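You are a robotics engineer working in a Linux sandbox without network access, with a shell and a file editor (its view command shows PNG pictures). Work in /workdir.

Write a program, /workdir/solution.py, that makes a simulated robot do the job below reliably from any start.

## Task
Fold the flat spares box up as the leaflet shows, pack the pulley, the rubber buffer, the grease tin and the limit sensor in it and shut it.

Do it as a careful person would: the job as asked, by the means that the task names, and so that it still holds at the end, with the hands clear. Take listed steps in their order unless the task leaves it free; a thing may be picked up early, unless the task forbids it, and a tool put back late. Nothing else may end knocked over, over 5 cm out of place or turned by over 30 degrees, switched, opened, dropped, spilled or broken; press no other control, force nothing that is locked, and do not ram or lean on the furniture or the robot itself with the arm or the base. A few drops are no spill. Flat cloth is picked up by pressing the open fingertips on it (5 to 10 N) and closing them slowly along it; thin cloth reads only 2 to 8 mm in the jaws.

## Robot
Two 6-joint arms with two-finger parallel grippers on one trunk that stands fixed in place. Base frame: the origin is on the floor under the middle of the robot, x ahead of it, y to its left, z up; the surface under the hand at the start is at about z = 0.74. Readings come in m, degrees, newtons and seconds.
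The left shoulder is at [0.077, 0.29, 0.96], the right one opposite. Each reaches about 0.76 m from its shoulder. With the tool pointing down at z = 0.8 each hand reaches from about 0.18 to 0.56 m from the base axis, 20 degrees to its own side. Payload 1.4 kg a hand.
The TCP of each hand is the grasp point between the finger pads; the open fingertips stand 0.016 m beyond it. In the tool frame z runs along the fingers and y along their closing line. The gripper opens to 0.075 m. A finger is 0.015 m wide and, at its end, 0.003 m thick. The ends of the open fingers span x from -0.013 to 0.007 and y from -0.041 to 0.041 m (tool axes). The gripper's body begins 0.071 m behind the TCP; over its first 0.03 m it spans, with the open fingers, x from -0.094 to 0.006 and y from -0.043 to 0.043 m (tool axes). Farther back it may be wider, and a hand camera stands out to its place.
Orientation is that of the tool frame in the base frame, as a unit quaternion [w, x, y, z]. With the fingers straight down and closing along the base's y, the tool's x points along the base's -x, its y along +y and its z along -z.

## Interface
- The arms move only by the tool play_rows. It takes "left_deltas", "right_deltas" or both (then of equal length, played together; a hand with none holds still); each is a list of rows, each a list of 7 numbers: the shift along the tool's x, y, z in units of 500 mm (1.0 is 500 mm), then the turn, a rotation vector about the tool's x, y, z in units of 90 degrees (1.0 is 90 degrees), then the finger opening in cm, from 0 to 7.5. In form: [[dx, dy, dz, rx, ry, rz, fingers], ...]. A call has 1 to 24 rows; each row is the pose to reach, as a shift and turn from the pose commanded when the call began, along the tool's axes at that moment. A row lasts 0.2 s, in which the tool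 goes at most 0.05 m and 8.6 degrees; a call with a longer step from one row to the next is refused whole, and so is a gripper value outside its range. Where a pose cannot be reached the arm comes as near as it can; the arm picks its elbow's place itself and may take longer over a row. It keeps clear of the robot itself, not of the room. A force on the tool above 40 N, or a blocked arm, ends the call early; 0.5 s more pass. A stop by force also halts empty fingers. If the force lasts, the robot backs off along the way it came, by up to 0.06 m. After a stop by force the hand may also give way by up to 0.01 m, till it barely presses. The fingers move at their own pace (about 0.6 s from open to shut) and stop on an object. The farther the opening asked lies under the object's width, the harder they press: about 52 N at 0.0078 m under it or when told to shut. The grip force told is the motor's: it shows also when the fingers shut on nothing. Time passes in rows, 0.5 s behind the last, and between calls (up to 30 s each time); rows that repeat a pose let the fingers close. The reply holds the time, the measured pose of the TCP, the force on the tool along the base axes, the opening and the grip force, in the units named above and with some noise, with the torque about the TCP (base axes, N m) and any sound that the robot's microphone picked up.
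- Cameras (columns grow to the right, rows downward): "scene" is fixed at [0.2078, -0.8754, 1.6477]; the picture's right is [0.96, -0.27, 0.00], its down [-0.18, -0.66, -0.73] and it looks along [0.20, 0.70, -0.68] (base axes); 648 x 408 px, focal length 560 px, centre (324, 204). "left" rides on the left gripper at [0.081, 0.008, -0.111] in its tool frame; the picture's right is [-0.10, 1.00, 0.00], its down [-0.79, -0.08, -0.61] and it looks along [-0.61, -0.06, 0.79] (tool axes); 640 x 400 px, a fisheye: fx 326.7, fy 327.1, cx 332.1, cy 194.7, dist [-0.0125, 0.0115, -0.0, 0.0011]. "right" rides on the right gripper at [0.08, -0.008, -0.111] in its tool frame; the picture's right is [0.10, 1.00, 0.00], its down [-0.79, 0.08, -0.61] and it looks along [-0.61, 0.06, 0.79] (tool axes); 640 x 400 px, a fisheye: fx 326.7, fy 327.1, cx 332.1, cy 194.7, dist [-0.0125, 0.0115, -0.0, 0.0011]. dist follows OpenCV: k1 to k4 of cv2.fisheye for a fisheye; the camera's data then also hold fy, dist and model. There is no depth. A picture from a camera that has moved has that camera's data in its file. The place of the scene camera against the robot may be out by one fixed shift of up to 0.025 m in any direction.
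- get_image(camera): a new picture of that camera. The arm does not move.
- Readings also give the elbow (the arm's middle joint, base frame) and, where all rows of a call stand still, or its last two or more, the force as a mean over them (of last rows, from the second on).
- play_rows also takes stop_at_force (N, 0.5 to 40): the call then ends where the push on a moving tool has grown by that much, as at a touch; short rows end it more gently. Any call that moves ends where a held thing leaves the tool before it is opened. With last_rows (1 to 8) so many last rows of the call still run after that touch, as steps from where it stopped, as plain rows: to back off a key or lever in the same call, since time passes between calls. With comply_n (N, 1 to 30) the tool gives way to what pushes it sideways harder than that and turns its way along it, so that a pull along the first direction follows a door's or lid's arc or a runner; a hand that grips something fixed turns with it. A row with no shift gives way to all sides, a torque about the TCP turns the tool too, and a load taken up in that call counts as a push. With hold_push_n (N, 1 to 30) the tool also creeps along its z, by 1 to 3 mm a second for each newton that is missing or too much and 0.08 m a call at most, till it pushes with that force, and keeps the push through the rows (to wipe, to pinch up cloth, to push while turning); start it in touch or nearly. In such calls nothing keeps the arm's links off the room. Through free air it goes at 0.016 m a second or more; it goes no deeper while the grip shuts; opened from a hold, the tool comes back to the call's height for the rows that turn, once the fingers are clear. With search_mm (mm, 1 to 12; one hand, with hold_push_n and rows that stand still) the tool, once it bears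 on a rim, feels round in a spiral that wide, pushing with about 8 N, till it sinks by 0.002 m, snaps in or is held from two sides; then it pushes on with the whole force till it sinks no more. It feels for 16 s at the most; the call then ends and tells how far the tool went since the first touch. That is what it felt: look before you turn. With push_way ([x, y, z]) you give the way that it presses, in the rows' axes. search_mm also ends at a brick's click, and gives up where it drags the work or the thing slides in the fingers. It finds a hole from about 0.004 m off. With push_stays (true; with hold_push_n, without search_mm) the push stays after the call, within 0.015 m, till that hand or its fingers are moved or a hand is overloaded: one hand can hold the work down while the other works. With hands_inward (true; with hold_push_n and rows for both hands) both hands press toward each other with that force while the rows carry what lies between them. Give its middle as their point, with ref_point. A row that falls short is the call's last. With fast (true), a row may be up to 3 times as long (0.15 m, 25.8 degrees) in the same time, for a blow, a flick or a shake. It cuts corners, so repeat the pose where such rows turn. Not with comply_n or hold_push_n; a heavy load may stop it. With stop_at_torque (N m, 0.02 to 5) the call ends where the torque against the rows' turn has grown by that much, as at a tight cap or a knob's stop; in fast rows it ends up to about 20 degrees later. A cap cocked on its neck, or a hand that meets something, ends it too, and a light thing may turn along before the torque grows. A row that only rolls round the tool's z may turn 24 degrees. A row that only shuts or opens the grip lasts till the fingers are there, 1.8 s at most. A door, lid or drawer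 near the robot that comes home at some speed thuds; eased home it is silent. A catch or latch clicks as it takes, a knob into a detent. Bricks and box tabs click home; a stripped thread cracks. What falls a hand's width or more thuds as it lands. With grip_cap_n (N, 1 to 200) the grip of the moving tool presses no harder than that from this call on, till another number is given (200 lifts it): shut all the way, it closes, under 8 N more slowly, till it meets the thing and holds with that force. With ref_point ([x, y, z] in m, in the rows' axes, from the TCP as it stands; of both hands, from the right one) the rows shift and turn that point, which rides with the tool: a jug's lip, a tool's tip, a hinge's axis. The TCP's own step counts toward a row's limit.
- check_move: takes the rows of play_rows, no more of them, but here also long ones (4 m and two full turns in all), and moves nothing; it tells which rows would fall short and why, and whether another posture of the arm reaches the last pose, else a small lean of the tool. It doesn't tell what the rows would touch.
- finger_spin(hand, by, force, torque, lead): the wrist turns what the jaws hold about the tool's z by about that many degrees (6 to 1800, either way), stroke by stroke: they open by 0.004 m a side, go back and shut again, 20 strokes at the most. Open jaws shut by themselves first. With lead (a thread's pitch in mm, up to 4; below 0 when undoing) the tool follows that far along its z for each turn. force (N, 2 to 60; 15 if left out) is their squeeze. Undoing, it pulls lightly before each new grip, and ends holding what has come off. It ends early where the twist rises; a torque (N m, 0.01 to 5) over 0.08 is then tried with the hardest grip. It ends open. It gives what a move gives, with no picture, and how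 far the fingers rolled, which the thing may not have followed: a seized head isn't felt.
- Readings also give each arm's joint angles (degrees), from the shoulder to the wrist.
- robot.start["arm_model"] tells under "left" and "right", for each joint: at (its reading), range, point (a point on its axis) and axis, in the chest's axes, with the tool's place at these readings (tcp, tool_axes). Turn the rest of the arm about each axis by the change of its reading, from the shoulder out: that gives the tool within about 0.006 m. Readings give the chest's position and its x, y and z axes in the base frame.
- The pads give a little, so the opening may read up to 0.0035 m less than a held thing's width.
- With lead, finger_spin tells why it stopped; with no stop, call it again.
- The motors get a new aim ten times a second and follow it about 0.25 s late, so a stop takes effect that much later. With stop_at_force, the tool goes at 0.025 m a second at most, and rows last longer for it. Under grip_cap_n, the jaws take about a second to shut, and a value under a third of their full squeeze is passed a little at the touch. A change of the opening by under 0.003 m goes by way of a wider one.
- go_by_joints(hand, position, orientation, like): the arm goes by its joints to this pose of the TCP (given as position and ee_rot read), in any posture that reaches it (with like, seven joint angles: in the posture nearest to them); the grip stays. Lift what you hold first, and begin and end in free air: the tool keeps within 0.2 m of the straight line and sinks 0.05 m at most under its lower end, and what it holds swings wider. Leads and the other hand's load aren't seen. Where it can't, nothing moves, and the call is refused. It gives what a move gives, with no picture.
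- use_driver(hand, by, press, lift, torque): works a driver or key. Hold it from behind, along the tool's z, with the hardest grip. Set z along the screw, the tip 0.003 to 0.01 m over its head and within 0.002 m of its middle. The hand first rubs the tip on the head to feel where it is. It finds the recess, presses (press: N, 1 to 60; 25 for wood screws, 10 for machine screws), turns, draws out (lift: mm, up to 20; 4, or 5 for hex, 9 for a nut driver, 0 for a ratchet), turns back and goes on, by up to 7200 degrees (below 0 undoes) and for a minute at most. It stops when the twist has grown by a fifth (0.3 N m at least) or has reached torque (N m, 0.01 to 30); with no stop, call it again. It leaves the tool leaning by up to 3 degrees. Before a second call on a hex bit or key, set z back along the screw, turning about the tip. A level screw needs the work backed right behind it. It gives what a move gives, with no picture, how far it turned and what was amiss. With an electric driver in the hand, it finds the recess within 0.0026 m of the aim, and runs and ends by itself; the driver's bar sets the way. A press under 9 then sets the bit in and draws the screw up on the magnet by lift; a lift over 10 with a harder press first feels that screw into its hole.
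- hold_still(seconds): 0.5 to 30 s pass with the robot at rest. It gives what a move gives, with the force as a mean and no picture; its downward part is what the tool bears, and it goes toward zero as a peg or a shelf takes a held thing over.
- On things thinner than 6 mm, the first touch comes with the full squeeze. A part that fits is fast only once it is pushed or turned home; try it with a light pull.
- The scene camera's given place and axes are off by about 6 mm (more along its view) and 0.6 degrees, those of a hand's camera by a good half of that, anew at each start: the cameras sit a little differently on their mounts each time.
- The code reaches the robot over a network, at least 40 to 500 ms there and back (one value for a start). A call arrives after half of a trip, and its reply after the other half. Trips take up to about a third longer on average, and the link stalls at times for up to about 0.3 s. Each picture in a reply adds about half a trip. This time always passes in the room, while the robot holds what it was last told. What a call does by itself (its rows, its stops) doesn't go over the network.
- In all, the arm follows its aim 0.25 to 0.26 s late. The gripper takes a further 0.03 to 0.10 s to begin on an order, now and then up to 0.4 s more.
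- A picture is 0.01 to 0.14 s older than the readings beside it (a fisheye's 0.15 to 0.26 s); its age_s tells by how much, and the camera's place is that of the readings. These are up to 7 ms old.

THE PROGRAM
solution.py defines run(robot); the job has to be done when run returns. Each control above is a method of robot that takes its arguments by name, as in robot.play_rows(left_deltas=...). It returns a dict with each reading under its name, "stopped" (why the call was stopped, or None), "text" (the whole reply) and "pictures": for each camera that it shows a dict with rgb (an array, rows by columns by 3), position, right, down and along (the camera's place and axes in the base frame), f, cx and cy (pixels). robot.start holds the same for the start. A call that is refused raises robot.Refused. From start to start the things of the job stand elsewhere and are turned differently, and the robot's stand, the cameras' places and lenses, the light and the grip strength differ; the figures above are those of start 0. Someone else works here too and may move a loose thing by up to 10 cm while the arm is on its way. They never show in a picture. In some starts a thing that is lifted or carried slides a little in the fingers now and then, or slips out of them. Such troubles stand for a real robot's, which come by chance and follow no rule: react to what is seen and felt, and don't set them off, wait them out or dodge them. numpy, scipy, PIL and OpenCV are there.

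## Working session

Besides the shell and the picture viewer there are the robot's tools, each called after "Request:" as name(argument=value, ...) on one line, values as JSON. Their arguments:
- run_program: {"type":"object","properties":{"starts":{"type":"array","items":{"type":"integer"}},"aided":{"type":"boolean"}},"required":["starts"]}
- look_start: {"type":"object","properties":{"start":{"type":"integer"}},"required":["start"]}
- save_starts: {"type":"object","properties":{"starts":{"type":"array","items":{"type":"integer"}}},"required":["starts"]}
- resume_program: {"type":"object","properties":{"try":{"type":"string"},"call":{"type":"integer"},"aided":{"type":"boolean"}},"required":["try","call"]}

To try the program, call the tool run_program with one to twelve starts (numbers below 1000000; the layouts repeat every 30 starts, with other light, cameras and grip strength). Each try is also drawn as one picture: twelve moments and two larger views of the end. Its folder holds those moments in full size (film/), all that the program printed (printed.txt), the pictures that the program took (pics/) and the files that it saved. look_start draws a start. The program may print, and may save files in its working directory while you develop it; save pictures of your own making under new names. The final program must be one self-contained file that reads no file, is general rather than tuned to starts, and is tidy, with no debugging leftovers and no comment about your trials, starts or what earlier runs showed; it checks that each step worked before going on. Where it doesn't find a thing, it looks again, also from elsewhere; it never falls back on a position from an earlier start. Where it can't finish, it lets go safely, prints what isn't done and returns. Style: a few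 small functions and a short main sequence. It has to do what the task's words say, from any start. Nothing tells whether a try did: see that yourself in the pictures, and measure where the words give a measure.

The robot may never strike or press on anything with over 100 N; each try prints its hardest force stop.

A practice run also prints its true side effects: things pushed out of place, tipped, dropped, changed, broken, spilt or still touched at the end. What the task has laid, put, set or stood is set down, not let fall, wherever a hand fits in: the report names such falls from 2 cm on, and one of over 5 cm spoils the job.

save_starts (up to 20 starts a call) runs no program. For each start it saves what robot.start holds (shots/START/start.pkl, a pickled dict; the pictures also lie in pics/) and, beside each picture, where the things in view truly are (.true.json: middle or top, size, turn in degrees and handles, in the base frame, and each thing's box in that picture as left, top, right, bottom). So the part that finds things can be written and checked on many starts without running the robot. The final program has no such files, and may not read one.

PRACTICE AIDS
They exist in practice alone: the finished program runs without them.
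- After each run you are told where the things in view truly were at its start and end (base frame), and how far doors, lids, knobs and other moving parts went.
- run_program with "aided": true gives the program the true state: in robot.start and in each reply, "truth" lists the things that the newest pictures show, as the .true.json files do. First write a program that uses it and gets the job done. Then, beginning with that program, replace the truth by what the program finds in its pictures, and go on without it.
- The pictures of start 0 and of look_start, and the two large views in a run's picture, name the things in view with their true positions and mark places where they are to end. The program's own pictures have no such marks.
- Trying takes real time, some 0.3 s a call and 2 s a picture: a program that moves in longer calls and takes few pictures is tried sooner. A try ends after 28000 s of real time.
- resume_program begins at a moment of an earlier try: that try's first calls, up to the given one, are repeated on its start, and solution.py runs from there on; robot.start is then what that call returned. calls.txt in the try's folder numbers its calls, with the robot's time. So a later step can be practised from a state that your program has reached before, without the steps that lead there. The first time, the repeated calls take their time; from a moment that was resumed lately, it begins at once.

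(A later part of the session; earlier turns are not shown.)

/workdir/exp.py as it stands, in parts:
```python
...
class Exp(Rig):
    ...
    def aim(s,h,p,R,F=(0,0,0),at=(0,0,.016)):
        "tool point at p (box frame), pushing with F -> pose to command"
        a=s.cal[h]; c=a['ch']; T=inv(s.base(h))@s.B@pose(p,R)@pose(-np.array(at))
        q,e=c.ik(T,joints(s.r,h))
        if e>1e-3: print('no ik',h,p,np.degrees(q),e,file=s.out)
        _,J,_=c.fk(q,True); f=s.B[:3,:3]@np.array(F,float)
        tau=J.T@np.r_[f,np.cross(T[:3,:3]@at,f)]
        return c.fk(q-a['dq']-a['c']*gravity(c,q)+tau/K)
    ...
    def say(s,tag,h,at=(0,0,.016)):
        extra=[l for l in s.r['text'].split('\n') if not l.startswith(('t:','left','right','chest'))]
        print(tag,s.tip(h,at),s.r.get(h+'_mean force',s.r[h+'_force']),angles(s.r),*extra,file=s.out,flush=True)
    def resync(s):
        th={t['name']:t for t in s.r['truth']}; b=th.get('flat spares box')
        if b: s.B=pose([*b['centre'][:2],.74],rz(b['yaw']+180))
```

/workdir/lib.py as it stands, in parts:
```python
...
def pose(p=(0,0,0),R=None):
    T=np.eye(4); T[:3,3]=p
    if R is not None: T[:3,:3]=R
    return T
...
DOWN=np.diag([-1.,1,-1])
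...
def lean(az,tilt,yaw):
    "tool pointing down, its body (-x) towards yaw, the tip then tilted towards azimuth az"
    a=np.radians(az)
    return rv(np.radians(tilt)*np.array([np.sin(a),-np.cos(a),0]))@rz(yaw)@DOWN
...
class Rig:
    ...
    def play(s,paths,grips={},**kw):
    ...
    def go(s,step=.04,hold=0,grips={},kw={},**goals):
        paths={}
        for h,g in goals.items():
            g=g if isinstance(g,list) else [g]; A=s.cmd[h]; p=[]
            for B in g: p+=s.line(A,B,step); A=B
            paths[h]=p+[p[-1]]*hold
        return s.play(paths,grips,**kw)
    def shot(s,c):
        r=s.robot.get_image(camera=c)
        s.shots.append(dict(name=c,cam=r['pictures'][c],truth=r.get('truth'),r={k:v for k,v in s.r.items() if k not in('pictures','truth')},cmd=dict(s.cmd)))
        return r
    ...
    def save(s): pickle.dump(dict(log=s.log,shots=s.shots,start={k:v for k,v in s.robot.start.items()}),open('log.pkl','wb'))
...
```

View /workdir/runs/011_start7/film.png

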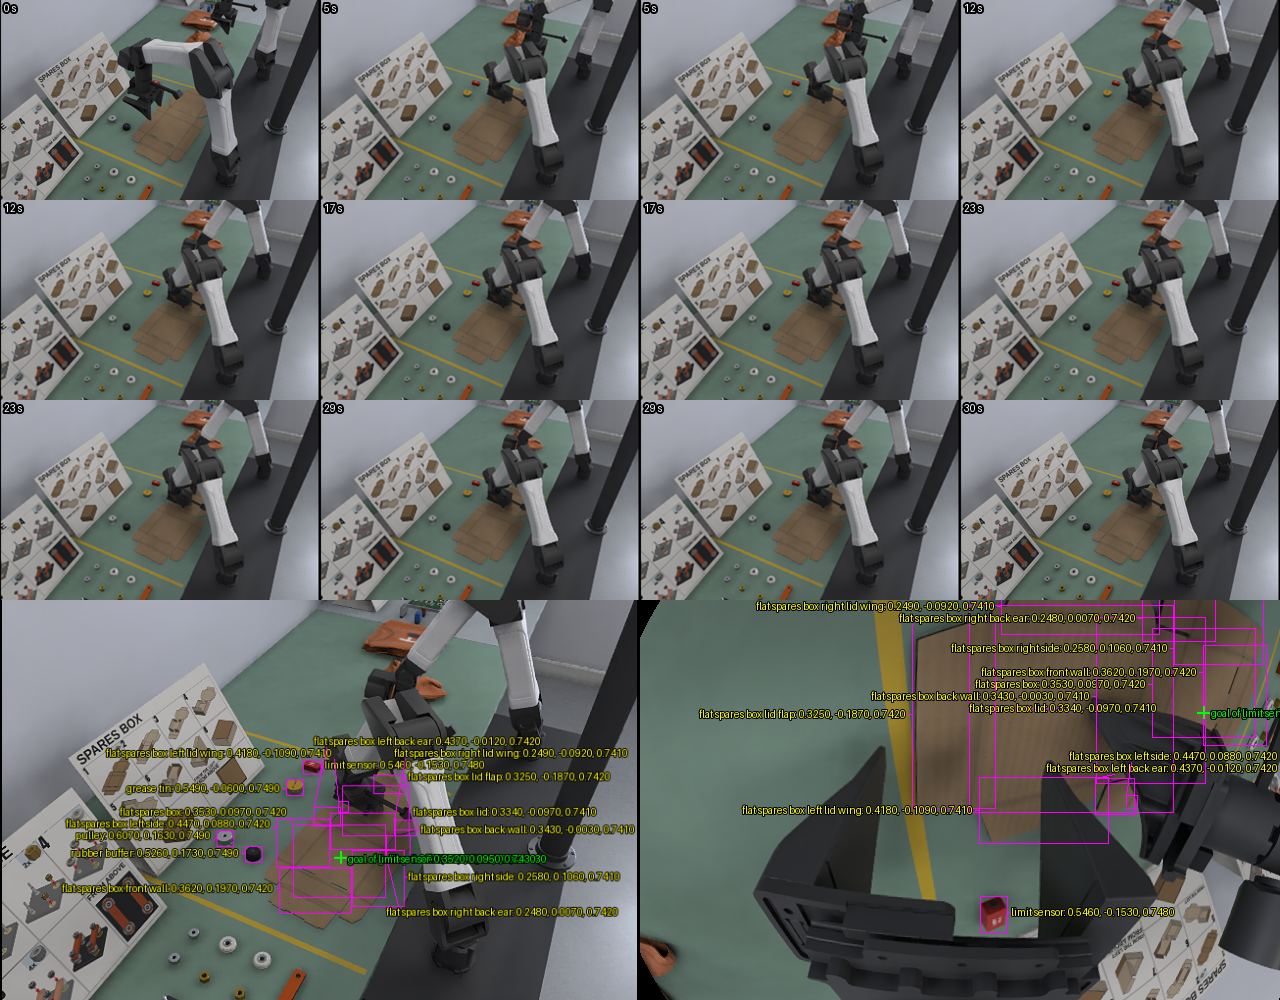

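```bash
cd /workdir && cat > solution.py <<'EOF'
import sys; sys.path.insert(0,'/workdir')
from exp import *
def which(robot):
    b=[t for t in robot.start['truth'] if t['name']=='flat spares box'][0]['centre']
    return min(((7,(.352,.1)),(18,(.36,.019)),(26,(.351,.028))),key=lambda a:np.hypot(a[1][0]-b[0],a[1][1]-b[1]))[0]
def run(robot):
    st=which(robot); g=Exp(robot,st); h='right'
    g.go(left=pose([.27,.3,.95],DOWN))
    ye=-.3051; yh=-.2666; L=yh-ye
    def flap():
        return [t['now'] for t in g.r['truth'] if t['name'].endswith('flap')][0]
    def W(): return g.r[h+'_grip_width']
    for tilt,cap,Fz in ((2.5,8,14),(4,8,14),(1,8,14),(5.5,8,14),(3,12,20)):
        w=L+.014; at=(0,w/2+.0015,.016); p=np.array([0,yh+.008+.0015,.0025])
        R=lean(90,tilt,0)
        g.go(grips={h:w*100},right=g.aim(h,p+[0,0,.02],R,at=at),hold=3,kw=dict(grip_cap_n=cap))
        g.go(right=g.aim(h,p+[0,0,-.001],R,at=at),hold=1)
        g.go(right=g.aim(h,p,R,(0,0,-Fz),at),hold=2); g.say(('down',tilt,cap,W()),h,at); g.shot(h)
        g.go(grips={h:0},right=g.cmd[h],hold=8); g.say(('shut',W(),g.r[h+'_grip_force']),h,at); g.shot(h)
        if W()>L-.003:
          for a in (4,8,15,25,35,45):
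            at=(0,W()/2+.0015,.016)
            g.go(right=g.aim(h,p,lean(90,tilt-a,0),(0,0,-Fz),at),hold=2); g.say((a,W(),g.r[h+'_grip_force']),h,at)
            if W()<.02: break
        g.shot(h)
        g.go(grips={h:min(7.5,W()*100+1.5)},right=g.cmd[h],hold=3)
        g.go(right=pose([0,0,.05])@g.cmd[h],hold=2); g.say('off',h,at); g.resync()
        if flap()>8: break
    g.shot(h)
    if flap()<8: return
    at=(0,.003,.016); R=lean(90,15,0)
    g.go(grips={'right':0},right=g.aim('right',(0,ye-.02,.06),R,at=at),hold=2,kw=dict(grip_cap_n=200))
    g.go(right=g.aim('right',(0,ye-.01,.001),R,at=at),hold=1); g.say('low','right',at)
    g.go(left=g.aim('left',(0,-.16,.03),lean(-90,30,0)),grips={'left':0},hold=2)
    g.go(left=g.aim('left',(0,-.16,.0),lean(-90,30,0)),hold=2)
    g.go(left=g.aim('left',(0,-.16,.0025),lean(-90,30,0),(0,0,-12)),hold=2)
    g.go(right=g.aim('right',(0,ye+.007,.001),R,at=at),hold=1); g.say('under','right',at)
    r=.029
    def P(a): 
        t=np.radians(a); return g.aim('right',(0,yh-r*np.cos(t),max(.001,r*np.sin(t)-.002)),R,at=at)
    for top in (70,95,120,145,165):
        arc=[P(a) for a in np.arange(5,top+1,5)]
        g.play({'right':arc+arc[-1:]*2}); g.say(('top',top),'right',at)
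        if top==120: g.shot('right')
        g.play({'right':arc[::-2]+[P(5)]}); g.say('back','right',at)
    g.shot('right')
    for i in range(3):
        g.r=robot.hold_still(seconds=8); g.say('wait','right')
    g.save()
EOF
```

```text
(no output)
```

Request:
run_program(starts=[7,18,26], aided=true)

```text
start 7: the program ran to its end; ended at 196 s after 74 calls; force stops 0; side effects: spares box lid is still touched; picture: runs/012_start7/film.png
truly, at the start (base frame, m): flat spares box middle [0.352, 0.1, 0.741], turned 174.0 degrees; pulley middle [0.607, 0.163, 0.749], turned -166.0 degrees; flat spares box inside top [0.352, 0.099, 0.743], turned 174.0 degrees; rubber buffer middle [0.526, 0.173, 0.749], turned -25.0 degrees; grease tin middle [0.549, -0.06, 0.749], turned 99.0 degrees; limit sensor middle [0.546, -0.153, 0.748], turned -179.0 degrees; flat spares box front wall middle [0.362, 0.2, 0.741], turned to -0.0 degrees (shut 90.0, open 0.0); flat spares box wall top middle [0.365, 0.227, 0.741], turned to -0.0 degrees (shut 90.0, open 0.0); flat spares box inner wall middle [0.367, 0.253, 0.741], turned to 0.0 degrees (shut 90.0, open 0.0); flat spares box left front ear middle [0.457, 0.193, 0.741], turned to -0.0 degrees (shut 90.0, open 0.0); flat spares box right front ear middle [0.268, 0.212, 0.741], turned to -0.0 degrees (shut 90.0, open 0.0); flat spares box left side middle [0.446, 0.091, 0.741], turned to -0.0 degrees (shut 90.0, open 0.0); flat spares box right side middle [0.257, 0.11, 0.741], turned to -0.0 degrees (shut 90.0, open 0.0); white guide roller middle [0.375, 0.39, 0.746], turned -90.0 degrees; white guide roller middle [0.45, 0.39, 0.746], turned -90.0 degrees; flat spares box back wall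 middle [0.342, 0.0, 0.741], turned to -0.0 degrees (shut 90.0, open 0.0)
truly, at the end (base frame, m): flat spares box middle [0.343, 0.104, 0.742], turned 175.0 degrees; pulley middle [0.607, 0.163, 0.749], turned -166.0 degrees; flat spares box inside top [0.343, 0.102, 0.743], turned 175.0 degrees; rubber buffer middle [0.526, 0.173, 0.749], turned -25.0 degrees; grease tin middle [0.549, -0.06, 0.749], turned 99.0 degrees; limit sensor middle [0.546, -0.153, 0.748], turned -179.0 degrees; flat spares box lid flap middle [0.316, -0.179, 0.749], turned to 24.1 degrees (shut 90.0, open 0.0); flat spares box lid middle [0.325, -0.09, 0.741], turned to 0.1 degrees (shut 90.0, open 0.0); flat spares box back wall middle [0.334, 0.004, 0.741], turned to -0.1 degrees (shut 90.0, open 0.0); flat spares box right lid wing middle [0.24, -0.085, 0.742], turned to 0.3 degrees (shut 90.0, open 0.0); flat spares box left lid wing middle [0.409, -0.101, 0.742], turned to 0.2 degrees (shut 90.0, open 0.0); flat spares box right back ear middle [0.239, 0.014, 0.742], turned to -0.0 degrees (shut 90.0, open 0.0); flat spares box left back ear middle [0.428, -0.004, 0.742], turned to -0.0 degrees (shut 90.0, open 0.0); flat spares box right side middle [0.248, 0.113, 0.742], turned to 0.0 degrees (shut 90.0, open 0.0); flat spares box left side middle [0.438, 0.095, 0.742], turned to 0.0 degrees (shut 90.0, open 0.0); flat spares box front wall middle [0.353, 0.204, 0.742], turned to 0.1 degrees (shut 90.0, open 0.0)
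truly, parts that move: flat spares box front wall turns from 90 (shut) to 0 (open) degrees: -0 at the start, -0 to 0.1 on the way, 0.1 at the end; flat spares box wall top turns from 90 (shut) to 0 (open) degrees: -0 at the start, -0 to -0 on the way, 0 at the end; flat spares box inner wall turns from 90 (shut) to 0 (open) degrees: 0 at the start, 0 to 0 on the way, 0 at the end; flat spares box left front ear turns from 90 (shut) to 0 (open) degrees: -0 at the start, -0 to -0 on the way, -0 at the end; flat spares box right front ear turns from 90 (shut) to 0 (open) degrees: -0 at the start, -0 to 0.1 on the way, 0.1 at the end; flat spares box left side turns from 90 (shut) to 0 (open) degrees: -0 at the start, -0 to -0 on the way, 0 at the end; flat spares box right side turns from 90 (shut) to 0 (open) degrees: -0 at the start, -0 to -0 on the way, 0 at the end; flat spares box back wall turns from 90 (shut) to 0 (open) degrees: -0 at the start, -0.1 to 0.1 on the way, -0.1 at the end

start 18: the program ran to its end; ended at 182 s after 77 calls; force stops 0; side effects: spares box lid is still touched; picture: runs/012_start18/film.png
truly, at the start (base frame, m): flat spares box middle [0.36, 0.019, 0.741], turned -175.0 degrees; pulley middle [0.601, 0.005, 0.749], turned 83.0 degrees; flat spares box inside top [0.36, 0.018, 0.743], turned -175.0 degrees; rubber buffer middle [0.531, 0.125, 0.749], turned -149.0 degrees; grease tin middle [0.634, 0.217, 0.749], turned -13.0 degrees; limit sensor middle [0.568, -0.074, 0.748], turned 68.0 degrees; flat spares box inner wall middle [0.347, 0.173, 0.741], turned to 0.0 degrees (shut 90.0, open 0.0); flat spares box wall top middle [0.349, 0.146, 0.741], turned to -0.0 degrees (shut 90.0, open 0.0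); flat spares box front wall middle [0.351, 0.119, 0.741], turned to -0.0 degrees (shut 90.0, open 0.0); flat spares box back wall middle [0.369, -0.081, 0.741], turned to -0.0 degrees (shut 90.0, open 0.0); flat spares box right back ear middle [0.274, -0.088, 0.741], turned to 0.0 degrees (shut 90.0, open 0.0); flat spares box left front ear middle [0.446, 0.13, 0.741], turned to -0.0 degrees (shut 90.0, open 0.0); flat spares box right side middle [0.265, 0.011, 0.741], turned to -0.0 degrees (shut 90.0, open 0.0); flat spares box right front ear middle [0.257, 0.113, 0.741], turned to -0.0 degrees (shut 90.0, open 0.0); flat spares box lid middle [0.377, -0.175, 0.741], turned to 0.0 degrees (shut 90.0, open 0.0); flat spares box right lid wing middle [0.292, -0.185, 0.741], turned to 0.0 degrees (shut 90.0, open 0.0)
truly, at the end (base frame, m): flat spares box middle [0.346, 0.021, 0.742], turned -173.0 degrees; pulley middle [0.601, 0.005, 0.749], turned 83.0 degrees; flat spares box inside top [0.346, 0.02, 0.743], turned -173.0 degrees; rubber buffer middle [0.531, 0.125, 0.749], turned -149.0 degrees; grease tin middle [0.634, 0.217, 0.749], turned -13.0 degrees; limit sensor middle [0.568, -0.074, 0.748], turned 68.0 degrees; flat spares box lid flap middle [0.382, -0.262, 0.745], turned to 10.7 degrees (shut 90.0, open 0.0); flat spares box lid middle [0.371, -0.172, 0.741], turned to 0.1 degrees (shut 90.0, open 0.0); flat spares box back wall middle [0.359, -0.078, 0.741], turned to -0.1 degrees (shut 90.0, open 0.0); flat spares box right lid wing middle [0.287, -0.186, 0.742], turned to 0.3 degrees (shut 90.0, open 0.0); flat spares box left lid wing middle [0.455, -0.164, 0.742], turned to 0.3 degrees (shut 90.0, open 0.0); flat spares box right back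 ear middle [0.264, -0.089, 0.742], turned to -0.0 degrees (shut 90.0, open 0.0); flat spares box left back ear middle [0.453, -0.065, 0.742], turned to -0.0 degrees (shut 90.0, open 0.0); flat spares box right side middle [0.251, 0.009, 0.742], turned to 0.0 degrees (shut 90.0, open 0.0); flat spares box left side middle [0.44, 0.033, 0.742], turned to 0.0 degrees (shut 90.0, open 0.0); flat spares box front wall middle [0.333, 0.121, 0.742], turned to 0.0 degrees (shut 90.0, open 0.0)
truly, parts that move: flat spares box inner wall turns from 90 (shut) to 0 (open) degrees: 0 at the start, 0 to 0 on the way, -0 at the end; flat spares box wall top turns from 90 (shut) to 0 (open) degrees: -0 at the start, -0 to -0 on the way, -0 at the end; flat spares box front wall turns from 90 (shut) to 0 (open) degrees: -0 at the start, -0 to -0 on the way, 0 at the end; flat spares box back wall turns from 90 (shut) to 0 (open) degrees: -0 at the start, -0.1 to -0 on the way, -0.1 at the end; flat spares box right back ear turns from 90 (shut) to 0 (open) degrees: 0 at the start, 0 to 0 on the way, -0 at the end; flat spares box left front ear turns from 90 (shut) to 0 (open) degrees: -0 at the start, -0 to -0 on the way, -0 at the end; flat spares box right side turns from 90 (shut) to 0 (open) degrees: -0 at the start, -0 to -0 on the way, 0 at the end; flat spares box right front ear turns from 90 (shut) to 0 (open) degrees: -0 at the start, -0 to -0 on the way, -0 at the end
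STOP stopped in row 4 (right hand): the held thing left the tool; the commanded pose is now the measured one

start 26: the program ran to its end; ended at 84 s after 49 calls; force stops 0; side effects: none; picture: runs/012_start26/film.png
truly, at the start (base frame, m): flat spares box middle [0.351, 0.028, 0.741], turned 170.0 degrees; pulley middle [0.55, 0.185, 0.749], turned 179.0 degrees; flat spares box inside top [0.351, 0.027, 0.743], turned 170.0 degrees; rubber buffer middle [0.567, -0.119, 0.749], turned -114.0 degrees; grease tin middle [0.558, 0.03, 0.749], turned -34.0 degrees; limit sensor middle [0.595, 0.126, 0.748], turned 98.0 degrees; flat spares box back wall middle [0.333, -0.07, 0.741], turned to -0.0 degrees (shut 90.0, open 0.0); flat spares box lid middle [0.316, -0.164, 0.741], turned to 0.0 degrees (shut 90.0, open 0.0); flat spares box right lid wing middle [0.232, -0.152, 0.741], turned to 0.0 degrees (shut 90.0, open 0.0); flat spares box right back ear middle [0.24, -0.053, 0.741], turned to 0.0 degrees (shut 90.0, open 0.0); flat spares box left lid wing middle [0.399, -0.182, 0.741], turned to 0.0 degrees (shut 90.0, open 0.0); flat spares box left back ear middle [0.427, -0.086, 0.741], turned to 0.0 degrees (shut 90.0, open 0.0); flat spares box inner wall middle [0.378, 0.18, 0.741], turned to 0.0 degrees (shut 90.0, open 0.0); flat spares box wall top middle [0.373, 0.154, 0.741], turned to -0.0 degrees (shut 90.0, open 0.0); flat spares box right front ear middle [0.276, 0.146, 0.741], turned to -0.0 degrees (shut 90.0, open 0.0); flat spares box lid flap middle [0.3, -0.253, 0.741], turned to 0.0 degrees (shut 90.0, open 0.0)
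truly, at the end (base frame, m): flat spares box middle [0.349, 0.02, 0.741], turned 170.0 degrees; pulley middle [0.55, 0.185, 0.749], turned 179.0 degrees; flat spares box inside top [0.349, 0.018, 0.743], turned 170.0 degrees; rubber buffer middle [0.567, -0.119, 0.749], turned -114.0 degrees; grease tin middle [0.558, 0.03, 0.749], turned -34.0 degrees; limit sensor middle [0.595, 0.126, 0.748], turned 98.0 degrees; flat spares box lid flap middle [0.297, -0.261, 0.742], turned to 0.1 degrees (shut 90.0, open 0.0); flat spares box lid middle [0.314, -0.172, 0.742], turned to -0.0 degrees (shut 90.0, open 0.0); flat spares box left lid wing middle [0.397, -0.19, 0.742], turned to 0.1 degrees (shut 90.0, open 0.0); flat spares box right lid wing middle [0.23, -0.16, 0.742], turned to 0.1 degrees (shut 90.0, open 0.0); flat spares box back wall middle [0.331, -0.079, 0.742], turned to 0.0 degrees (shut 90.0, open 0.0); flat spares box left back ear middle [0.424, -0.095, 0.742], turned to 0.0 degrees (shut 90.0, open 0.0); flat spares box right back ear middle [0.237, -0.061, 0.742], turned to 0.0 degrees (shut 90.0, open 0.0); orange bridge bar middle [0.3, 0.43, 0.744], turned 0.0 degrees; white guide roller middle [0.375, 0.39, 0.746], turned -90.0 degrees; flat spares box right front ear middle [0.274, 0.138, 0.742], turned to 0.0 degrees (shut 90.0, open 0.0)
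truly, parts that move: flat spares box back wall turns from 90 (shut) to 0 (open) degrees: -0 at the start, -0 to -0 on the way, 0 at the end; flat spares box lid turns from 90 (shut) to 0 (open) degrees: 0 at the start, -0.1 to 0 on the way, -0 at the end; flat spares box right lid wing turns from 90 (shut) to 0 (open) degrees: 0 at the start, 0 to 0.1 on the way, 0.1 at the end; flat spares box right back ear turns from 90 (shut) to 0 (open) degrees: 0 at the start, 0 to 0 on the way, 0 at the end; flat spares box left lid wing turns from 90 (shut) to 0 (open) degrees: 0 at the start, 0 to 0.1 on the way, 0.1 at the end; flat spares box left back ear turns from 90 (shut) to 0 (open) degrees: 0 at the start, 0 to 0 on the way, 0 at the end; flat spares box inner wall turns from 90 (shut) to 0 (open) degrees: 0 at the start, 0 to 0 on the way, 0 at the end; flat spares box wall top turns from 90 (shut) to 0 (open) degrees: -0 at the start, -0 to -0 on the way, -0 at the end
```

```bash
cd /workdir && for s in 7 18 26; do echo == $s; cut -c1-170 runs/012_start$s/out.txt; done
```

```text
== 7
('down', 2.5, 8, 0.0522) [  -3.6 -257.8   -0.8] [-0.32, 1.09, 7.25]  box [352, 100, 742] 174 t0
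('shut', 0.0465, 6.4) [  -3.8 -257.3   -0.8] [-0.38, 0.91, 8.02]  box [352, 98, 742] 174 t0
(4, 0.0463, 4.9) [  -4.6 -258.8   -0.8] [-3.43, -2.06, 7.99] flap=5 box [352, 98, 742] 174 t0
(8, 0.0322, 0.1) [  -3.4 -258.6   -1.2] [-1.81, -1.57, 7.09]  box [352, 97, 742] 174 t0
(15, 0.0, 0.1) [  -2.1 -259.    -2.5] [-3.14, -2.69, 4.15]  box [352, 92, 742] 174 t0
off [  -0.3 -256.7   44.3] [0.14, -0.93, -2.31]  box [352, 94, 742] 174 t0
('down', 4, 8, 0.0521) [  -0.4 -258.5   -0.9] [0.73, 0.83, 6.46]  box [352, 94, 742] 174 t0
('shut', 0.0435, 8.8) [   0.4 -259.2   -0.7] [-1.34, -0.02, 7.85]  box [351, 92, 742] 174 t0
(4, 0.0426, 5.1) [  -0.6 -261.9   -1. ] [-2.95, -2.96, 8.26] flap=5 box [350, 92, 742] 175 t0
(8, 0.0315, 0.2) [   0.1 -260.8   -0.9] [-3.99, -2.56, 5.01]  box [348, 92, 742] 175 t0
(15, 0.0, 13.7) [   0.9 -257.1   -2.2] [-3.62, -2.64, 3.33]  box [348, 91, 742] 175 t0
off [   0.3 -257.5   45.3] [0.67, -0.3, -3.2]  box [348, 92, 742] 175 t0
('down', 1, 8, 0.0521) [  -2.2 -259.8   -0.6] [-0.83, -0.4, 5.92]  box [348, 92, 742] 175 t0
('shut', 0.0, 11.7) [  -0.4 -259.9   -1. ] [-1.45, 0.42, 8.14]  box [347, 86, 742] 175 t0
off [   2.2 -265.3   44.7] [1.16, 1.25, -2.92]  box [347, 87, 741] 175 t0
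('down', 5.5, 8, 0.0516) [  -1.4 -261.4    0.4] [-1.95, 0.72, 13.75]  box [347, 87, 741] 175 t0
('shut', 0.0356, 6.2) [  -1.7 -263.4   -0.8] [-2.21, 0.01, 11.0]  box [347, 84, 741] 175 t0
(4, 0.0355, 6.0) [  -1.9 -266.4   -0.9] [-2.86, -3.21, 8.97] flap=5 box [341, 88, 742] 177 t0
(8, 0.0355, 6.3) [  -1.8 -266.    -0.4] [-2.66, -4.02, 9.29] flap=8 box [341, 88, 742] 177 t0
(15, 0.0355, 6.8) [  -2.  -263.8   -0.2] [-3.24, -4.22, 7.34] flap=15 box [340, 90, 742] 177 t0
(25, 0.0355, 6.2) [  -2.7 -258.5    0.2] [-2.17, -3.96, 5.94] flap=23 box [343, 95, 742] 176 t0
(35, 0.0354, 5.2) [  -3.4 -256.8    0.5] [-2.09, -4.66, 7.01] flap=33 box [343, 96, 742] 176 t0
(45, 0.015, 0.1) [  -2.9 -250.9   -4.9] [-1.18, -2.98, 5.7] flap=15 box [344, 95, 742] 176 t0
off [  -1.2 -245.4   38. ] [0.75, -0.11, -3.16] flap=12 box [338, 99, 741] 176 t0
low [  -2.5 -315.7    2.4] [-1.2, -0.2, 3.2] flap=12 box [338, 99, 741] 176 t0
under [  -2.3 -303.4    1.5] [-5.0, -4.4, 3.4] flap=11 box [339, 97, 742] 176 t0
('top', 70) [  -2.5 -294.    21. ] [-0.45, -8.01, -0.89] flap=42 box [339, 97, 742] 176 t0
back [  -2.6 -303.4    1.8] [-0.5, -3.7, 4.5] flap=12 box [339, 97, 742] 176 t0
('top', 95) [  -3.1 -290.4   23.7] [-0.48, -12.55, 5.9] flap=48 box [339, 97, 742] 176 t0
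back [  -2.4 -303.5    0.9] [-0.1, -2.5, 5.2] flap=10 box [339, 97, 742] 176 t0
('top', 120) [  -3.9 -292.6   18.3] [-1.04, -17.61, 11.18] flap=39 box [339, 98, 742] 176 t0
back [  -2.7 -302.8    0.6] [-0.7, -0.6, 3.3] flap=10 box [339, 98, 742] 176 t0
('top', 145) [  -6.7 -293.4    8.3] [-1.49, -19.92, 8.7] flap=22 box [341, 102, 741] 175 t0
back [  -5.1 -299.     2.5] [-1.0, -0.6, 3.7] flap=15 box [341, 102, 742] 175 t0
('top', 165) [  -6.7 -292.7   -1.2] [1.62, -20.81, 7.95] flap=10 box [343, 104, 742] 175 t0
back [  -0.9 -296.     2.7] [-0.5, 1.5, 3.7] flap=24 box [343, 105, 742] 175 t0
wait [  -1.2 -298.9    1.5] [-0.86, 0.44, 2.64] flap=24 box [343, 104, 742] 175 t0
wait [  -1.5 -298.9    1.3] [-0.87, 0.29, 1.97] flap=24 box [343, 104, 742] 175 t0
wait [  -1.6 -298.9    1.2] [-0.76, 0.25, 1.45] flap=24 box [343, 104, 742] 175 t0
== 18
('down', 2.5, 8, 0.0524) [  -4.3 -258.8   -0.3] [3.43, 0.09, 7.08]  box [360, 19, 742] -175 t0
('shut', 0.0362, 6.2) [  -4.7 -259.4   -0.4] [0.63, -0.14, 8.93]  box [360, 18, 742] -175 t0
(4, 0.0358, 5.3) [  -4.7 -264.7   -0.3] [-2.77, -3.99, 9.77] flap=7 box [358, 19, 742] -175 t0
(8, 0.0346, 0.0) [  -5.  -263.    -0.3] [-0.89, -3.14, 8.52]  box [357, 20, 742] -174 t0
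(15, 0.009, 0.1) [  -3.2 -254.    -2.3] [-4.08, -1.79, 3.6]  box [357, 20, 742] -174 t0
off [  -1.  -255.7   44.4] [1.72, -0.04, -2.9]  box [356, 24, 742] -174 t0
('down', 4, 8, 0.0518) [  -0.8 -260.1   -0.5] [2.45, 0.82, 8.59]  box [356, 24, 742] -174 t0
('shut', 0.0421, 4.9) [  -1.2 -259.3   -0.3] [-0.44, 0.24, 9.13]  box [356, 21, 742] -174 t0
(4, 0.0396, 9.9) [  -1.4 -262.6   -0.4] [2.4, -2.25, 11.07] flap=6 box [355, 22, 742] -174 t0
(8, 0.0389, 6.6) [  -1.4 -263.3   -0.6] [-2.99, -4.28, 9.47] flap=10 box [355, 22, 742] -174 t0
(15, 0.0214, 0.0) [  -1.3 -256.1   -1.9] [-3.25, -2.02, 8.22]  box [352, 23, 742] -174 t0
(25, 0.0004, 0.0) [  -1.9 -254.    -3.6] [-4.04, -3.62, 6.28]  box [352, 22, 742] -174 t0
off [  -1.2 -248.1   41.7] [1.41, 0.46, -2.78]  box [351, 23, 742] -174 t0
('down', 1, 8, 0.0526) [  -0.3 -258.5   -0.8] [-2.75, -0.46, 11.49]  box [351, 23, 742] -174 t0
('shut', 0.0428, 4.8) [  -0.5 -256.6   -0.4] [3.84, 0.9, 11.09]  box [351, 23, 742] -174 t0
(4, 0.0238, 0.1) [  -0.7 -254.7   -0.7] [0.46, -0.28, 8.99]  box [352, 20, 742] -174 t0
(8, 0.0, 0.1) [  -1.2 -256.    -1.5] [-1.02, -0.74, 5.96]  box [353, 17, 742] -174 t0
off [  -1.8 -256.8   45. ] [0.23, -0.28, -3.31]  box [352, 19, 742] -174 t0
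('down', 5.5, 8, 0.0517) [  -1.1 -260.4    0.9] [-0.29, 1.05, 10.43]  box [352, 19, 742] -174 t0
('shut', 0.0356, 5.0) [  -1.3 -261.9   -0.2] [-2.77, 0.12, 9.97]  box [352, 17, 742] -174 t0
(4, 0.0356, 5.6) [  -1.9 -265.4   -0.3] [3.49, -3.04, 9.62] flap=5 box [348, 19, 742] -173 t0
(8, 0.0356, 5.1) [  -1.7 -264.7   -0.1] [2.1, -3.16, 8.77] flap=9 box [348, 19, 742] -173 t0
(15, 0.0355, 5.6) [  -1.6 -261.2   -0.2] [-3.18, -4.43, 9.77] flap=15 box [346, 22, 742] -173 t0
(25, 0.0355, 5.1) [  -1.7 -258.1   -0. ] [-3.01, -4.15, 9.53] flap=24 box [345, 24, 742] -173 t0
(35, 0.0207, 0.0) [  -4.3 -255.9   -1.8] [-1.22, -3.69, 10.19] flap=11 box [345, 23, 742] -173 t0 stopped in row 4 (right hand): the held thing left the tool; the command
(45, 0.0, 0.0) [  -6.3 -252.9   -5.9] [-3.86, -2.86, 4.17] flap=11 box [345, 23, 742] -173 t0
off [  -4.  -250.4   42.4] [1.06, 0.02, -2.99] flap=11 box [345, 23, 742] -173 t0
low [  -2.4 -328.    10.6] [-0.2, -1.1, 3.4] flap=11 box [345, 23, 742] -173 t0
under [  -3.4 -311.3    7. ] [5.9, -0.9, -2.6] flap=11 box [346, 22, 741] -173 t0
('top', 70) [   0.1 -288.2   30.1] [5.65, -0.83, -2.94] flap=11 box [346, 22, 741] -173 t0
back [  -1.9 -307.    10.7] [-6.5, 1.2, 3.1] flap=11 box [346, 22, 741] -173 t0
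('top', 95) [   1.2 -274.8   31.9] [3.91, -1.04, -2.38] flap=11 box [346, 22, 742] -173 t0
back [   0.9 -306.    10.2] [-0.8, 0.1, 2.5] flap=11 box [346, 22, 742] -173 t0
('top', 120) [  -1.5 -262.9   28.9] [4.04, -0.59, -0.64] flap=11 box [346, 22, 742] -173 t0
back [  -0.5 -304.2   12. ] [-2.6, 1.5, 2.0] flap=11 box [346, 22, 742] -173 t0
('top', 145) [  -2.9 -255.1   21.8] [-0.01, -0.5, 2.77] flap=11 box [346, 22, 742] -173 t0
back [  -0.5 -305.1   11.1] [-1.6, 0.6, 2.1] flap=11 box [346, 22, 742] -173 t0
('top', 165) [  -0.6 -250.5   12.3] [-0.39, -1.09, 3.01] flap=11 box [346, 22, 742] -173 t0
back [  -0.4 -306.3   11.1] [-3.8, 0.7, 2.9] flap=11 box [346, 22, 742] -173 t0
wait [  -0.3 -309.4   10. ] [-2.58, 0.73, 2.32] flap=11 box [346, 21, 742] -173 t0
wait [  -0.3 -309.2    9.9] [-1.92, 0.52, 1.88] flap=11 box [346, 21, 742] -173 t0
wait [  -0.4 -309.3    9.7] [-1.36, 0.48, 1.41] flap=11 box [346, 21, 742] -173 t0
== 26
('down', 2.5, 8, 0.0534) [  -0.3 -263.1   -0.6] [-0.31, 0.31, 4.19]  box [351, 28, 741] 170 t0
('shut', 0.0, 1.5) [  -0.1 -265.6   -0.7] [-1.7, 0.44, 6.38]  box [351, 27, 742] 170 t0
off [   0.  -265.8   45.7] [0.16, 0.38, -3.05]  box [351, 27, 742] 170 t0
('down', 4, 8, 0.0522) [  -1.1 -263.    -0.7] [-3.12, -0.02, 4.82]  box [351, 27, 742] 170 t0
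('shut', 0.0307, 6.7) [  -1.5 -264.3   -0.4] [-1.41, -0.89, 8.52] flap=2 box [350, 25, 741] 170 t0
off [  -0.  -268.    45.6] [0.04, -0.34, -2.97]  box [350, 28, 741] 170 t0
('down', 1, 8, 0.0528) [  -1.5 -262.3   -0.5] [-1.23, -0.51, 4.36]  box [350, 28, 741] 170 t0
('shut', 0.0, 32.7) [  -0.4 -261.1   -0.6] [1.26, 0.82, 4.31]  box [349, 20, 741] 170 t0
off [   0.4 -265.2   45.8] [0.08, 0.24, -3.11]  box [349, 21, 741] 170 t0
('down', 5.5, 8, 0.0519) [  -0.1 -262.9   -0. ] [-1.83, 0.71, 6.59]  box [349, 21, 741] 170 t0
('shut', 0.0322, 6.6) [  -0.3 -263.4   -0.3] [1.63, 0.16, 7.71]  box [349, 20, 742] 170 t0
off [  -0.9 -267.9   45.3] [0.15, -1.02, -3.03]  box [349, 22, 741] 170 t0
('down', 3, 12, 0.0525) [  -1.5 -263.2   -0.9] [2.4, -0.06, 8.12]  box [349, 22, 741] 170 t0
('shut', 0.0368, 10.7) [  -1.2 -262.5   -1. ] [0.71, 0.65, 9.89]  box [349, 20, 742] 170 t0
(4, 0.0238, 0.1) [  -1.5 -263.9   -1.2] [0.51, -1.26, 9.3]  box [349, 19, 742] 170 t0
(8, 0.0, 0.0) [  -0.1 -261.3   -1.6] [-3.02, -1.17, 3.98]  box [349, 18, 742] 170 t0
off [   0.7 -262.9   45. ] [0.45, -0.39, -3.22]  box [349, 20, 741] 170 t0
```

```bash
cd /workdir && cat >> exp.py <<'EOF'
def which(robot):
    b=[t for t in robot.start['truth'] if t['name']=='flat spares box'][0]['centre']
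    return min(((7,(.352,.1)),(18,(.36,.019)),(26,(.351,.028))),key=lambda a:np.hypot(a[1][0]-b[0],a[1][1]-b[1]))[0]
EOF
cat > solution.py <<'EOF'
import sys; sys.path.insert(0,'/workdir')
from exp import *
def run(robot):
    st=which(robot); g=Exp(robot,st); h='right'
    g.go(left=pose([.27,.3,.95],DOWN))
    ye=-.3051; yh=-.2666; L=yh-ye
    def flap():
        return [t['now'] for t in g.r['truth'] if t['name'].endswith('flap')][0]
    def W(): return g.r[h+'_grip_width']
    for tilt,cap,Fz in ((7,8,14),(7,10,16),(9,8,14),(5.5,8,14)):
        w=L+.018; at=(0,w/2+.0015,.016); p=np.array([0,yh+.012+.0015,.0025])
        R=lean(90,tilt,0)
        g.go(grips={h:w*100},right=g.aim(h,p+[0,0,.02],R,at=at),hold=3,kw=dict(grip_cap_n=cap))
        g.go(right=g.aim(h,p+[0,0,.001],R,at=at),hold=1)
        g.go(right=g.aim(h,p,R,(0,0,-Fz),at),hold=2); g.say(('down',tilt,cap,W()),h,at); g.shot(h)
        g.go(grips={h:0},right=g.cmd[h],hold=8); g.say(('shut',W(),g.r[h+'_grip_force']),h,at); g.shot(h)
        if W()>L-.008:
          for a in (5,10,20,30):
            at=(0,W()/2+.0015,.016)
            g.go(right=g.aim(h,p,lean(90,tilt-a,0),(0,0,-Fz),at),hold=2); g.say((a,W(),g.r[h+'_grip_force']),h,at)
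            if W()<.02: break
        g.shot(h)
        g.go(grips={h:min(7.5,W()*100+1.5)},right=g.cmd[h],hold=3)
        g.go(right=pose([0,0,.05])@g.cmd[h],hold=2); g.say('off',h,at); g.resync()
        if flap()>8: break
    if flap()<8: return
    at=(0,.003,.016); R=lean(90,15,0)
    g.go(grips={'right':0},right=g.aim('right',(0,ye-.02,.06),R,at=at),hold=2,kw=dict(grip_cap_n=200))
    g.go(left=g.aim('left',(0,-.16,.03),lean(-90,30,0)),grips={'left':0},hold=2)
    g.go(left=g.aim('left',(0,-.16,.0),lean(-90,30,0)),hold=2)
    g.go(left=g.aim('left',(0,-.16,.0025),lean(-90,30,0),(0,0,-12)),hold=2); g.resync()
    def P(a,dy=0,dz=0): 
        t=np.radians(a)
        pre=np.interp(a,[0,15,50,70],[.008,.008,.004,.002])
        if a<=80: p=(0,yh-L*np.cos(t)+pre+dy,max(.001,L*np.sin(t)-.009)+dz)
        else: p=(0,yh-.029*np.cos(t)+dy,.029*np.sin(t)+dz)
        return g.aim('right',p,R,at=at)
    for top,dwell in {7:((50,0),(70,0),(90,0),(110,0),(130,0),(160,0)),18:((110,0),(150,0)),26:((90,0),(90,0),(90,8),(120,0),(120,8))}[st]:
        a0=flap()
        g.go(right=[P(a0,-.025,.01),P(a0,-.02),P(a0,-.008)],hold=1); g.say('at','right',at)
        for a1 in np.arange(a0,top,20):
            arc=[P(a) for a in np.linspace(a1,min(top,a1+20),4)]
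            g.play({'right':arc+arc[-1:]*2}); g.say(('  to',min(top,a1+20)),'right',at)
        if dwell: g.r=robot.hold_still(seconds=dwell); g.say('dwell','right',at)
        back=[P(a) for a in np.arange(top,89,-10)]
        g.go(right=back+[P(min(top,90),-.05,.005)],hold=1); g.say(('BACK',top),'right',at)
        g.r=robot.hold_still(seconds=3); g.say('wait','right',at)
    g.shot('right')
    for i in range(2):
        g.r=robot.hold_still(seconds=10); g.say('wait','right')
    g.save()
EOF
```

```text
(no output)
```

Request:
run_program(starts=[7,18,26], aided=true)

```text
start 7: the program ran to its end; ended at 164 s after 63 calls; force stops 0; side effects: spares box lid is still touched; picture: runs/013_start7/film.png
truly, at the start (base frame, m): flat spares box middle [0.352, 0.1, 0.741], turned 174.0 degrees; pulley middle [0.607, 0.163, 0.749], turned -166.0 degrees; flat spares box inside top [0.352, 0.099, 0.743], turned 174.0 degrees; rubber buffer middle [0.526, 0.173, 0.749], turned -25.0 degrees; grease tin middle [0.549, -0.06, 0.749], turned 99.0 degrees; limit sensor middle [0.546, -0.153, 0.748], turned -179.0 degrees; flat spares box front wall middle [0.362, 0.2, 0.741], turned to -0.0 degrees (shut 90.0, open 0.0); flat spares box wall top middle [0.365, 0.227, 0.741], turned to -0.0 degrees (shut 90.0, open 0.0); flat spares box inner wall middle [0.367, 0.253, 0.741], turned to 0.0 degrees (shut 90.0, open 0.0); flat spares box left front ear middle [0.457, 0.193, 0.741], turned to -0.0 degrees (shut 90.0, open 0.0); flat spares box right front ear middle [0.268, 0.212, 0.741], turned to -0.0 degrees (shut 90.0, open 0.0); flat spares box left side middle [0.446, 0.091, 0.741], turned to -0.0 degrees (shut 90.0, open 0.0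); flat spares box right side middle [0.257, 0.11, 0.741], turned to -0.0 degrees (shut 90.0, open 0.0); white guide roller middle [0.375, 0.39, 0.746], turned -90.0 degrees; white guide roller middle [0.45, 0.39, 0.746], turned -90.0 degrees; flat spares box back wall middle [0.342, 0.0, 0.741], turned to -0.0 degrees (shut 90.0, open 0.0)
truly, at the end (base frame, m): flat spares box middle [0.35, 0.115, 0.741], turned 176.0 degrees; pulley middle [0.607, 0.163, 0.749], turned -166.0 degrees; flat spares box inside top [0.35, 0.113, 0.743], turned 176.0 degrees; rubber buffer middle [0.526, 0.173, 0.749], turned -25.0 degrees; grease tin middle [0.549, -0.06, 0.749], turned 99.0 degrees; limit sensor middle [0.546, -0.153, 0.748], turned -179.0 degrees; flat spares box lid middle [0.335, -0.08, 0.741], turned to 0.1 degrees (shut 90.0, open 0.0); flat spares box back wall middle [0.342, 0.015, 0.741], turned to -0.0 degrees (shut 90.0, open 0.0); flat spares box lid flap middle [0.329, -0.155, 0.76], turned to 79.7 degrees (shut 90.0, open 0.0); flat spares box left lid wing middle [0.42, -0.09, 0.742], turned to 0.2 degrees (shut 90.0, open 0.0); flat spares box right lid wing middle [0.25, -0.077, 0.742], turned to 0.2 degrees (shut 90.0, open 0.0); flat spares box left back ear middle [0.437, 0.008, 0.742], turned to 0.0 degrees (shut 90.0, open 0.0); flat spares box right back ear middle [0.248, 0.022, 0.742], turned to 0.0 degrees (shut 90.0, open 0.0); flat spares box left side middle [0.445, 0.107, 0.741], turned to -0.0 degrees (shut 90.0, open 0.0); flat spares box right side middle [0.255, 0.122, 0.742], turned to 0.0 degrees (shut 90.0, open 0.0); flat spares box front wall middle [0.357, 0.215, 0.741], turned to -0.0 degrees (shut 90.0, open 0.0)
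truly, parts that move: flat spares box front wall turns from 90 (shut) to 0 (open) degrees: -0 at the start, -0 to -0 on the way, -0 at the end; flat spares box wall top turns from 90 (shut) to 0 (open) degrees: -0 at the start, -0 to -0 on the way, 0 at the end; flat spares box inner wall turns from 90 (shut) to 0 (open) degrees: 0 at the start, 0 to 0 on the way, 0 at the end; flat spares box left front ear turns from 90 (shut) to 0 (open) degrees: -0 at the start, -0 to -0 on the way, -0 at the end; flat spares box right front ear turns from 90 (shut) to 0 (open) degrees: -0 at the start, -0 to 0.1 on the way, 0.1 at the end; flat spares box left side turns from 90 (shut) to 0 (open) degrees: -0 at the start, -0 to -0 on the way, -0 at the end; flat spares box right side turns from 90 (shut) to 0 (open) degrees: -0 at the start, -0 to -0 on the way, 0 at the end; flat spares box back wall turns from 90 (shut) to 0 (open) degrees: -0 at the start, -0.1 to -0 on the way, -0 at the end

start 18: the program ran to its end; ended at 158 s after 73 calls; force stops 0; side effects: spares box lid is still touched; picture: runs/013_start18/film.png
truly, at the start (base frame, m): flat spares box middle [0.36, 0.019, 0.741], turned -175.0 degrees; pulley middle [0.601, 0.005, 0.749], turned 83.0 degrees; flat spares box inside top [0.36, 0.018, 0.743], turned -175.0 degrees; rubber buffer middle [0.531, 0.125, 0.749], turned -149.0 degrees; grease tin middle [0.634, 0.217, 0.749], turned -13.0 degrees; limit sensor middle [0.568, -0.074, 0.748], turned 68.0 degrees; flat spares box inner wall middle [0.347, 0.173, 0.741], turned to 0.0 degrees (shut 90.0, open 0.0); flat spares box wall top middle [0.349, 0.146, 0.741], turned to -0.0 degrees (shut 90.0, open 0.0);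 flat spares box front wall middle [0.351, 0.119, 0.741], turned to -0.0 degrees (shut 90.0, open 0.0); flat spares box back wall middle [0.369, -0.081, 0.741], turned to -0.0 degrees (shut 90.0, open 0.0); flat spares box right back ear middle [0.274, -0.088, 0.741], turned to 0.0 degrees (shut 90.0, open 0.0); flat spares box left front ear middle [0.446, 0.13, 0.741], turned to -0.0 degrees (shut 90.0, open 0.0); flat spares box right side middle [0.265, 0.011, 0.741], turned to -0.0 degrees (shut 90.0, open 0.0); flat spares box right front ear middle [0.257, 0.113, 0.741], turned to -0.0 degrees (shut 90.0, open 0.0); flat spares box lid middle [0.377, -0.175, 0.741], turned to 0.0 degrees (shut 90.0, open 0.0); flat spares box right lid wing middle [0.292, -0.185, 0.741], turned to 0.0 degrees (shut 90.0, open 0.0)
truly, at the end (base frame, m): flat spares box middle [0.33, 0.058, 0.742], turned -171.0 degrees; pulley middle [0.601, 0.005, 0.749], turned 83.0 degrees; flat spares box inside top [0.33, 0.056, 0.743], turned -171.0 degrees; rubber buffer middle [0.531, 0.125, 0.749], turned -149.0 degrees; grease tin middle [0.634, 0.217, 0.749], turned -13.0 degrees; limit sensor middle [0.568, -0.074, 0.748], turned 68.0 degrees; flat spares box back wall middle [0.345, -0.041, 0.741], turned to -0.0 degrees (shut 90.0, open 0.0); flat spares box lid middle [0.36, -0.135, 0.741], turned to 0.1 degrees (shut 90.0, open 0.0); flat spares box lid flap middle [0.372, -0.21, 0.76], turned to 76.1 degrees (shut 90.0, open 0.0); flat spares box right lid wing middle [0.276, -0.151, 0.742], turned to 0.3 degrees (shut 90.0, open 0.0); flat spares box left lid wing middle [0.444, -0.125, 0.742], turned to 0.2 degrees (shut 90.0, open 0.0); flat spares box right back ear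 middle [0.251, -0.055, 0.742], turned to 0.0 degrees (shut 90.0, open 0.0); flat spares box left back ear middle [0.439, -0.026, 0.742], turned to 0.0 degrees (shut 90.0, open 0.0); flat spares box right side middle [0.236, 0.043, 0.742], turned to 0.0 degrees (shut 90.0, open 0.0); flat spares box left side middle [0.424, 0.073, 0.742], turned to 0.0 degrees (shut 90.0, open 0.0); flat spares box front wall middle [0.314, 0.157, 0.741], turned to -0.0 degrees (shut 90.0, open 0.0)
truly, parts that move: flat spares box inner wall turns from 90 (shut) to 0 (open) degrees: 0 at the start, 0 to 0 on the way, 0 at the end; flat spares box wall top turns from 90 (shut) to 0 (open) degrees: -0 at the start, -0 to -0 on the way, 0 at the end; flat spares box front wall turns from 90 (shut) to 0 (open) degrees: -0 at the start, -0 to -0 on the way, -0 at the end; flat spares box back wall turns from 90 (shut) to 0 (open) degrees: -0 at the start, -0.1 to 0.1 on the way, -0 at the end; flat spares box right back ear turns from 90 (shut) to 0 (open) degrees: 0 at the start, 0 to 0 on the way, 0 at the end; flat spares box left front ear turns from 90 (shut) to 0 (open) degrees: -0 at the start, -0 to -0 on the way, -0 at the end; flat spares box right side turns from 90 (shut) to 0 (open) degrees: -0 at the start, -0 to -0 on the way, 0 at the end; flat spares box right front ear turns from 90 (shut) to 0 (open) degrees: -0 at the start, -0 to -0 on the way, -0 at the end

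start 26: the program ran to its end; ended at 84 s after 47 calls; force stops 0; side effects: none; picture: runs/013_start26/film.png
truly, at the start (base frame, m): flat spares box middle [0.351, 0.028, 0.741], turned 170.0 degrees; pulley middle [0.55, 0.185, 0.749], turned 179.0 degrees; flat spares box inside top [0.351, 0.027, 0.743], turned 170.0 degrees; rubber buffer middle [0.567, -0.119, 0.749], turned -114.0 degrees; grease tin middle [0.558, 0.03, 0.749], turned -34.0 degrees; limit sensor middle [0.595, 0.126, 0.748], turned 98.0 degrees; flat spares box back wall middle [0.333, -0.07, 0.741], turned to -0.0 degrees (shut 90.0, open 0.0); flat spares box lid middle [0.316, -0.164, 0.741], turned to 0.0 degrees (shut 90.0, open 0.0); flat spares box right lid wing middle [0.232, -0.152, 0.741], turned to 0.0 degrees (shut 90.0, open 0.0); flat spares box right back ear middle [0.24, -0.053, 0.741], turned to 0.0 degrees (shut 90.0, open 0.0); flat spares box left lid wing middle [0.399, -0.182, 0.741], turned to 0.0 degrees (shut 90.0, open 0.0); flat spares box left back ear middle [0.427, -0.086, 0.741], turned to 0.0 degrees (shut 90.0, open 0.0); flat spares box inner wall middle [0.378, 0.18, 0.741], turned to 0.0 degrees (shut 90.0, open 0.0); flat spares box wall top middle [0.373, 0.154, 0.741], turned to -0.0 degrees (shut 90.0, open 0.0); flat spares box right front ear middle [0.276, 0.146, 0.741], turned to -0.0 degrees (shut 90.0, open 0.0); flat spares box lid flap middle [0.3, -0.253, 0.741], turned to 0.0 degrees (shut 90.0, open 0.0)
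truly, at the end (base frame, m): flat spares box middle [0.324, 0.073, 0.741], turned 176.0 degrees; pulley middle [0.55, 0.185, 0.749], turned 179.0 degrees; flat spares box inside top [0.324, 0.071, 0.743], turned 176.0 degrees; rubber buffer middle [0.567, -0.119, 0.749], turned -114.0 degrees; grease tin middle [0.558, 0.03, 0.749], turned -34.0 degrees; limit sensor middle [0.595, 0.126, 0.748], turned 98.0 degrees; flat spares box lid flap middle [0.305, -0.212, 0.742], turned to 1.3 degrees (shut 90.0, open 0.0); flat spares box lid middle [0.311, -0.122, 0.742], turned to -0.1 degrees (shut 90.0, open 0.0); flat spares box left lid wing middle [0.396, -0.13, 0.742], turned to 0.2 degrees (shut 90.0, open 0.0); flat spares box right lid wing middle [0.226, -0.119, 0.742], turned to 0.1 degrees (shut 90.0, open 0.0); flat spares box back wall middle [0.317, -0.027, 0.742], turned to 0.0 degrees (shut 90.0, open 0.0); flat spares box left back ear middle [0.412, -0.033, 0.742], turned to 0.1 degrees (shut 90.0, open 0.0); flat spares box right back ear middle [0.223, -0.02, 0.742], turned to 0.0 degrees (shut 90.0, open 0.0); flat spares box inner wall middle [0.334, 0.226, 0.742], turned to -0.0 degrees (shut 90.0, open 0.0); flat spares box wall top middle [0.332, 0.2, 0.742], turned to 0.0 degrees (shut 90.0, open 0.0); flat spares box right front ear middle [0.235, 0.181, 0.742], turned to 0.1 degrees (shut 90.0, open 0.0)
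truly, parts that move: flat spares box back wall turns from 90 (shut) to 0 (open) degrees: -0 at the start, -0.1 to 0.1 on the way, 0 at the end; flat spares box lid turns from 90 (shut) to 0 (open) degrees: 0 at the start, -0.1 to 0 on the way, -0.1 at the end; flat spares box right lid wing turns from 90 (shut) to 0 (open) degrees: 0 at the start, 0 to 0.1 on the way, 0.1 at the end; flat spares box right back ear turns from 90 (shut) to 0 (open) degrees: 0 at the start, 0 to 0 on the way, 0 at the end; flat spares box left lid wing turns from 90 (shut) to 0 (open) degrees: 0 at the start, 0 to 0.2 on the way, 0.2 at the end; flat spares box left back ear turns from 90 (shut) to 0 (open) degrees: 0 at the start, 0 to 0.1 on the way, 0.1 at the end; flat spares box inner wall turns from 90 (shut) to 0 (open) degrees: 0 at the start, 0 to 0 on the way, -0 at the end; flat spares box wall top turns from 90 (shut) to 0 (open) degrees: -0 at the start, -0 to -0 on the way, 0 at the end
```

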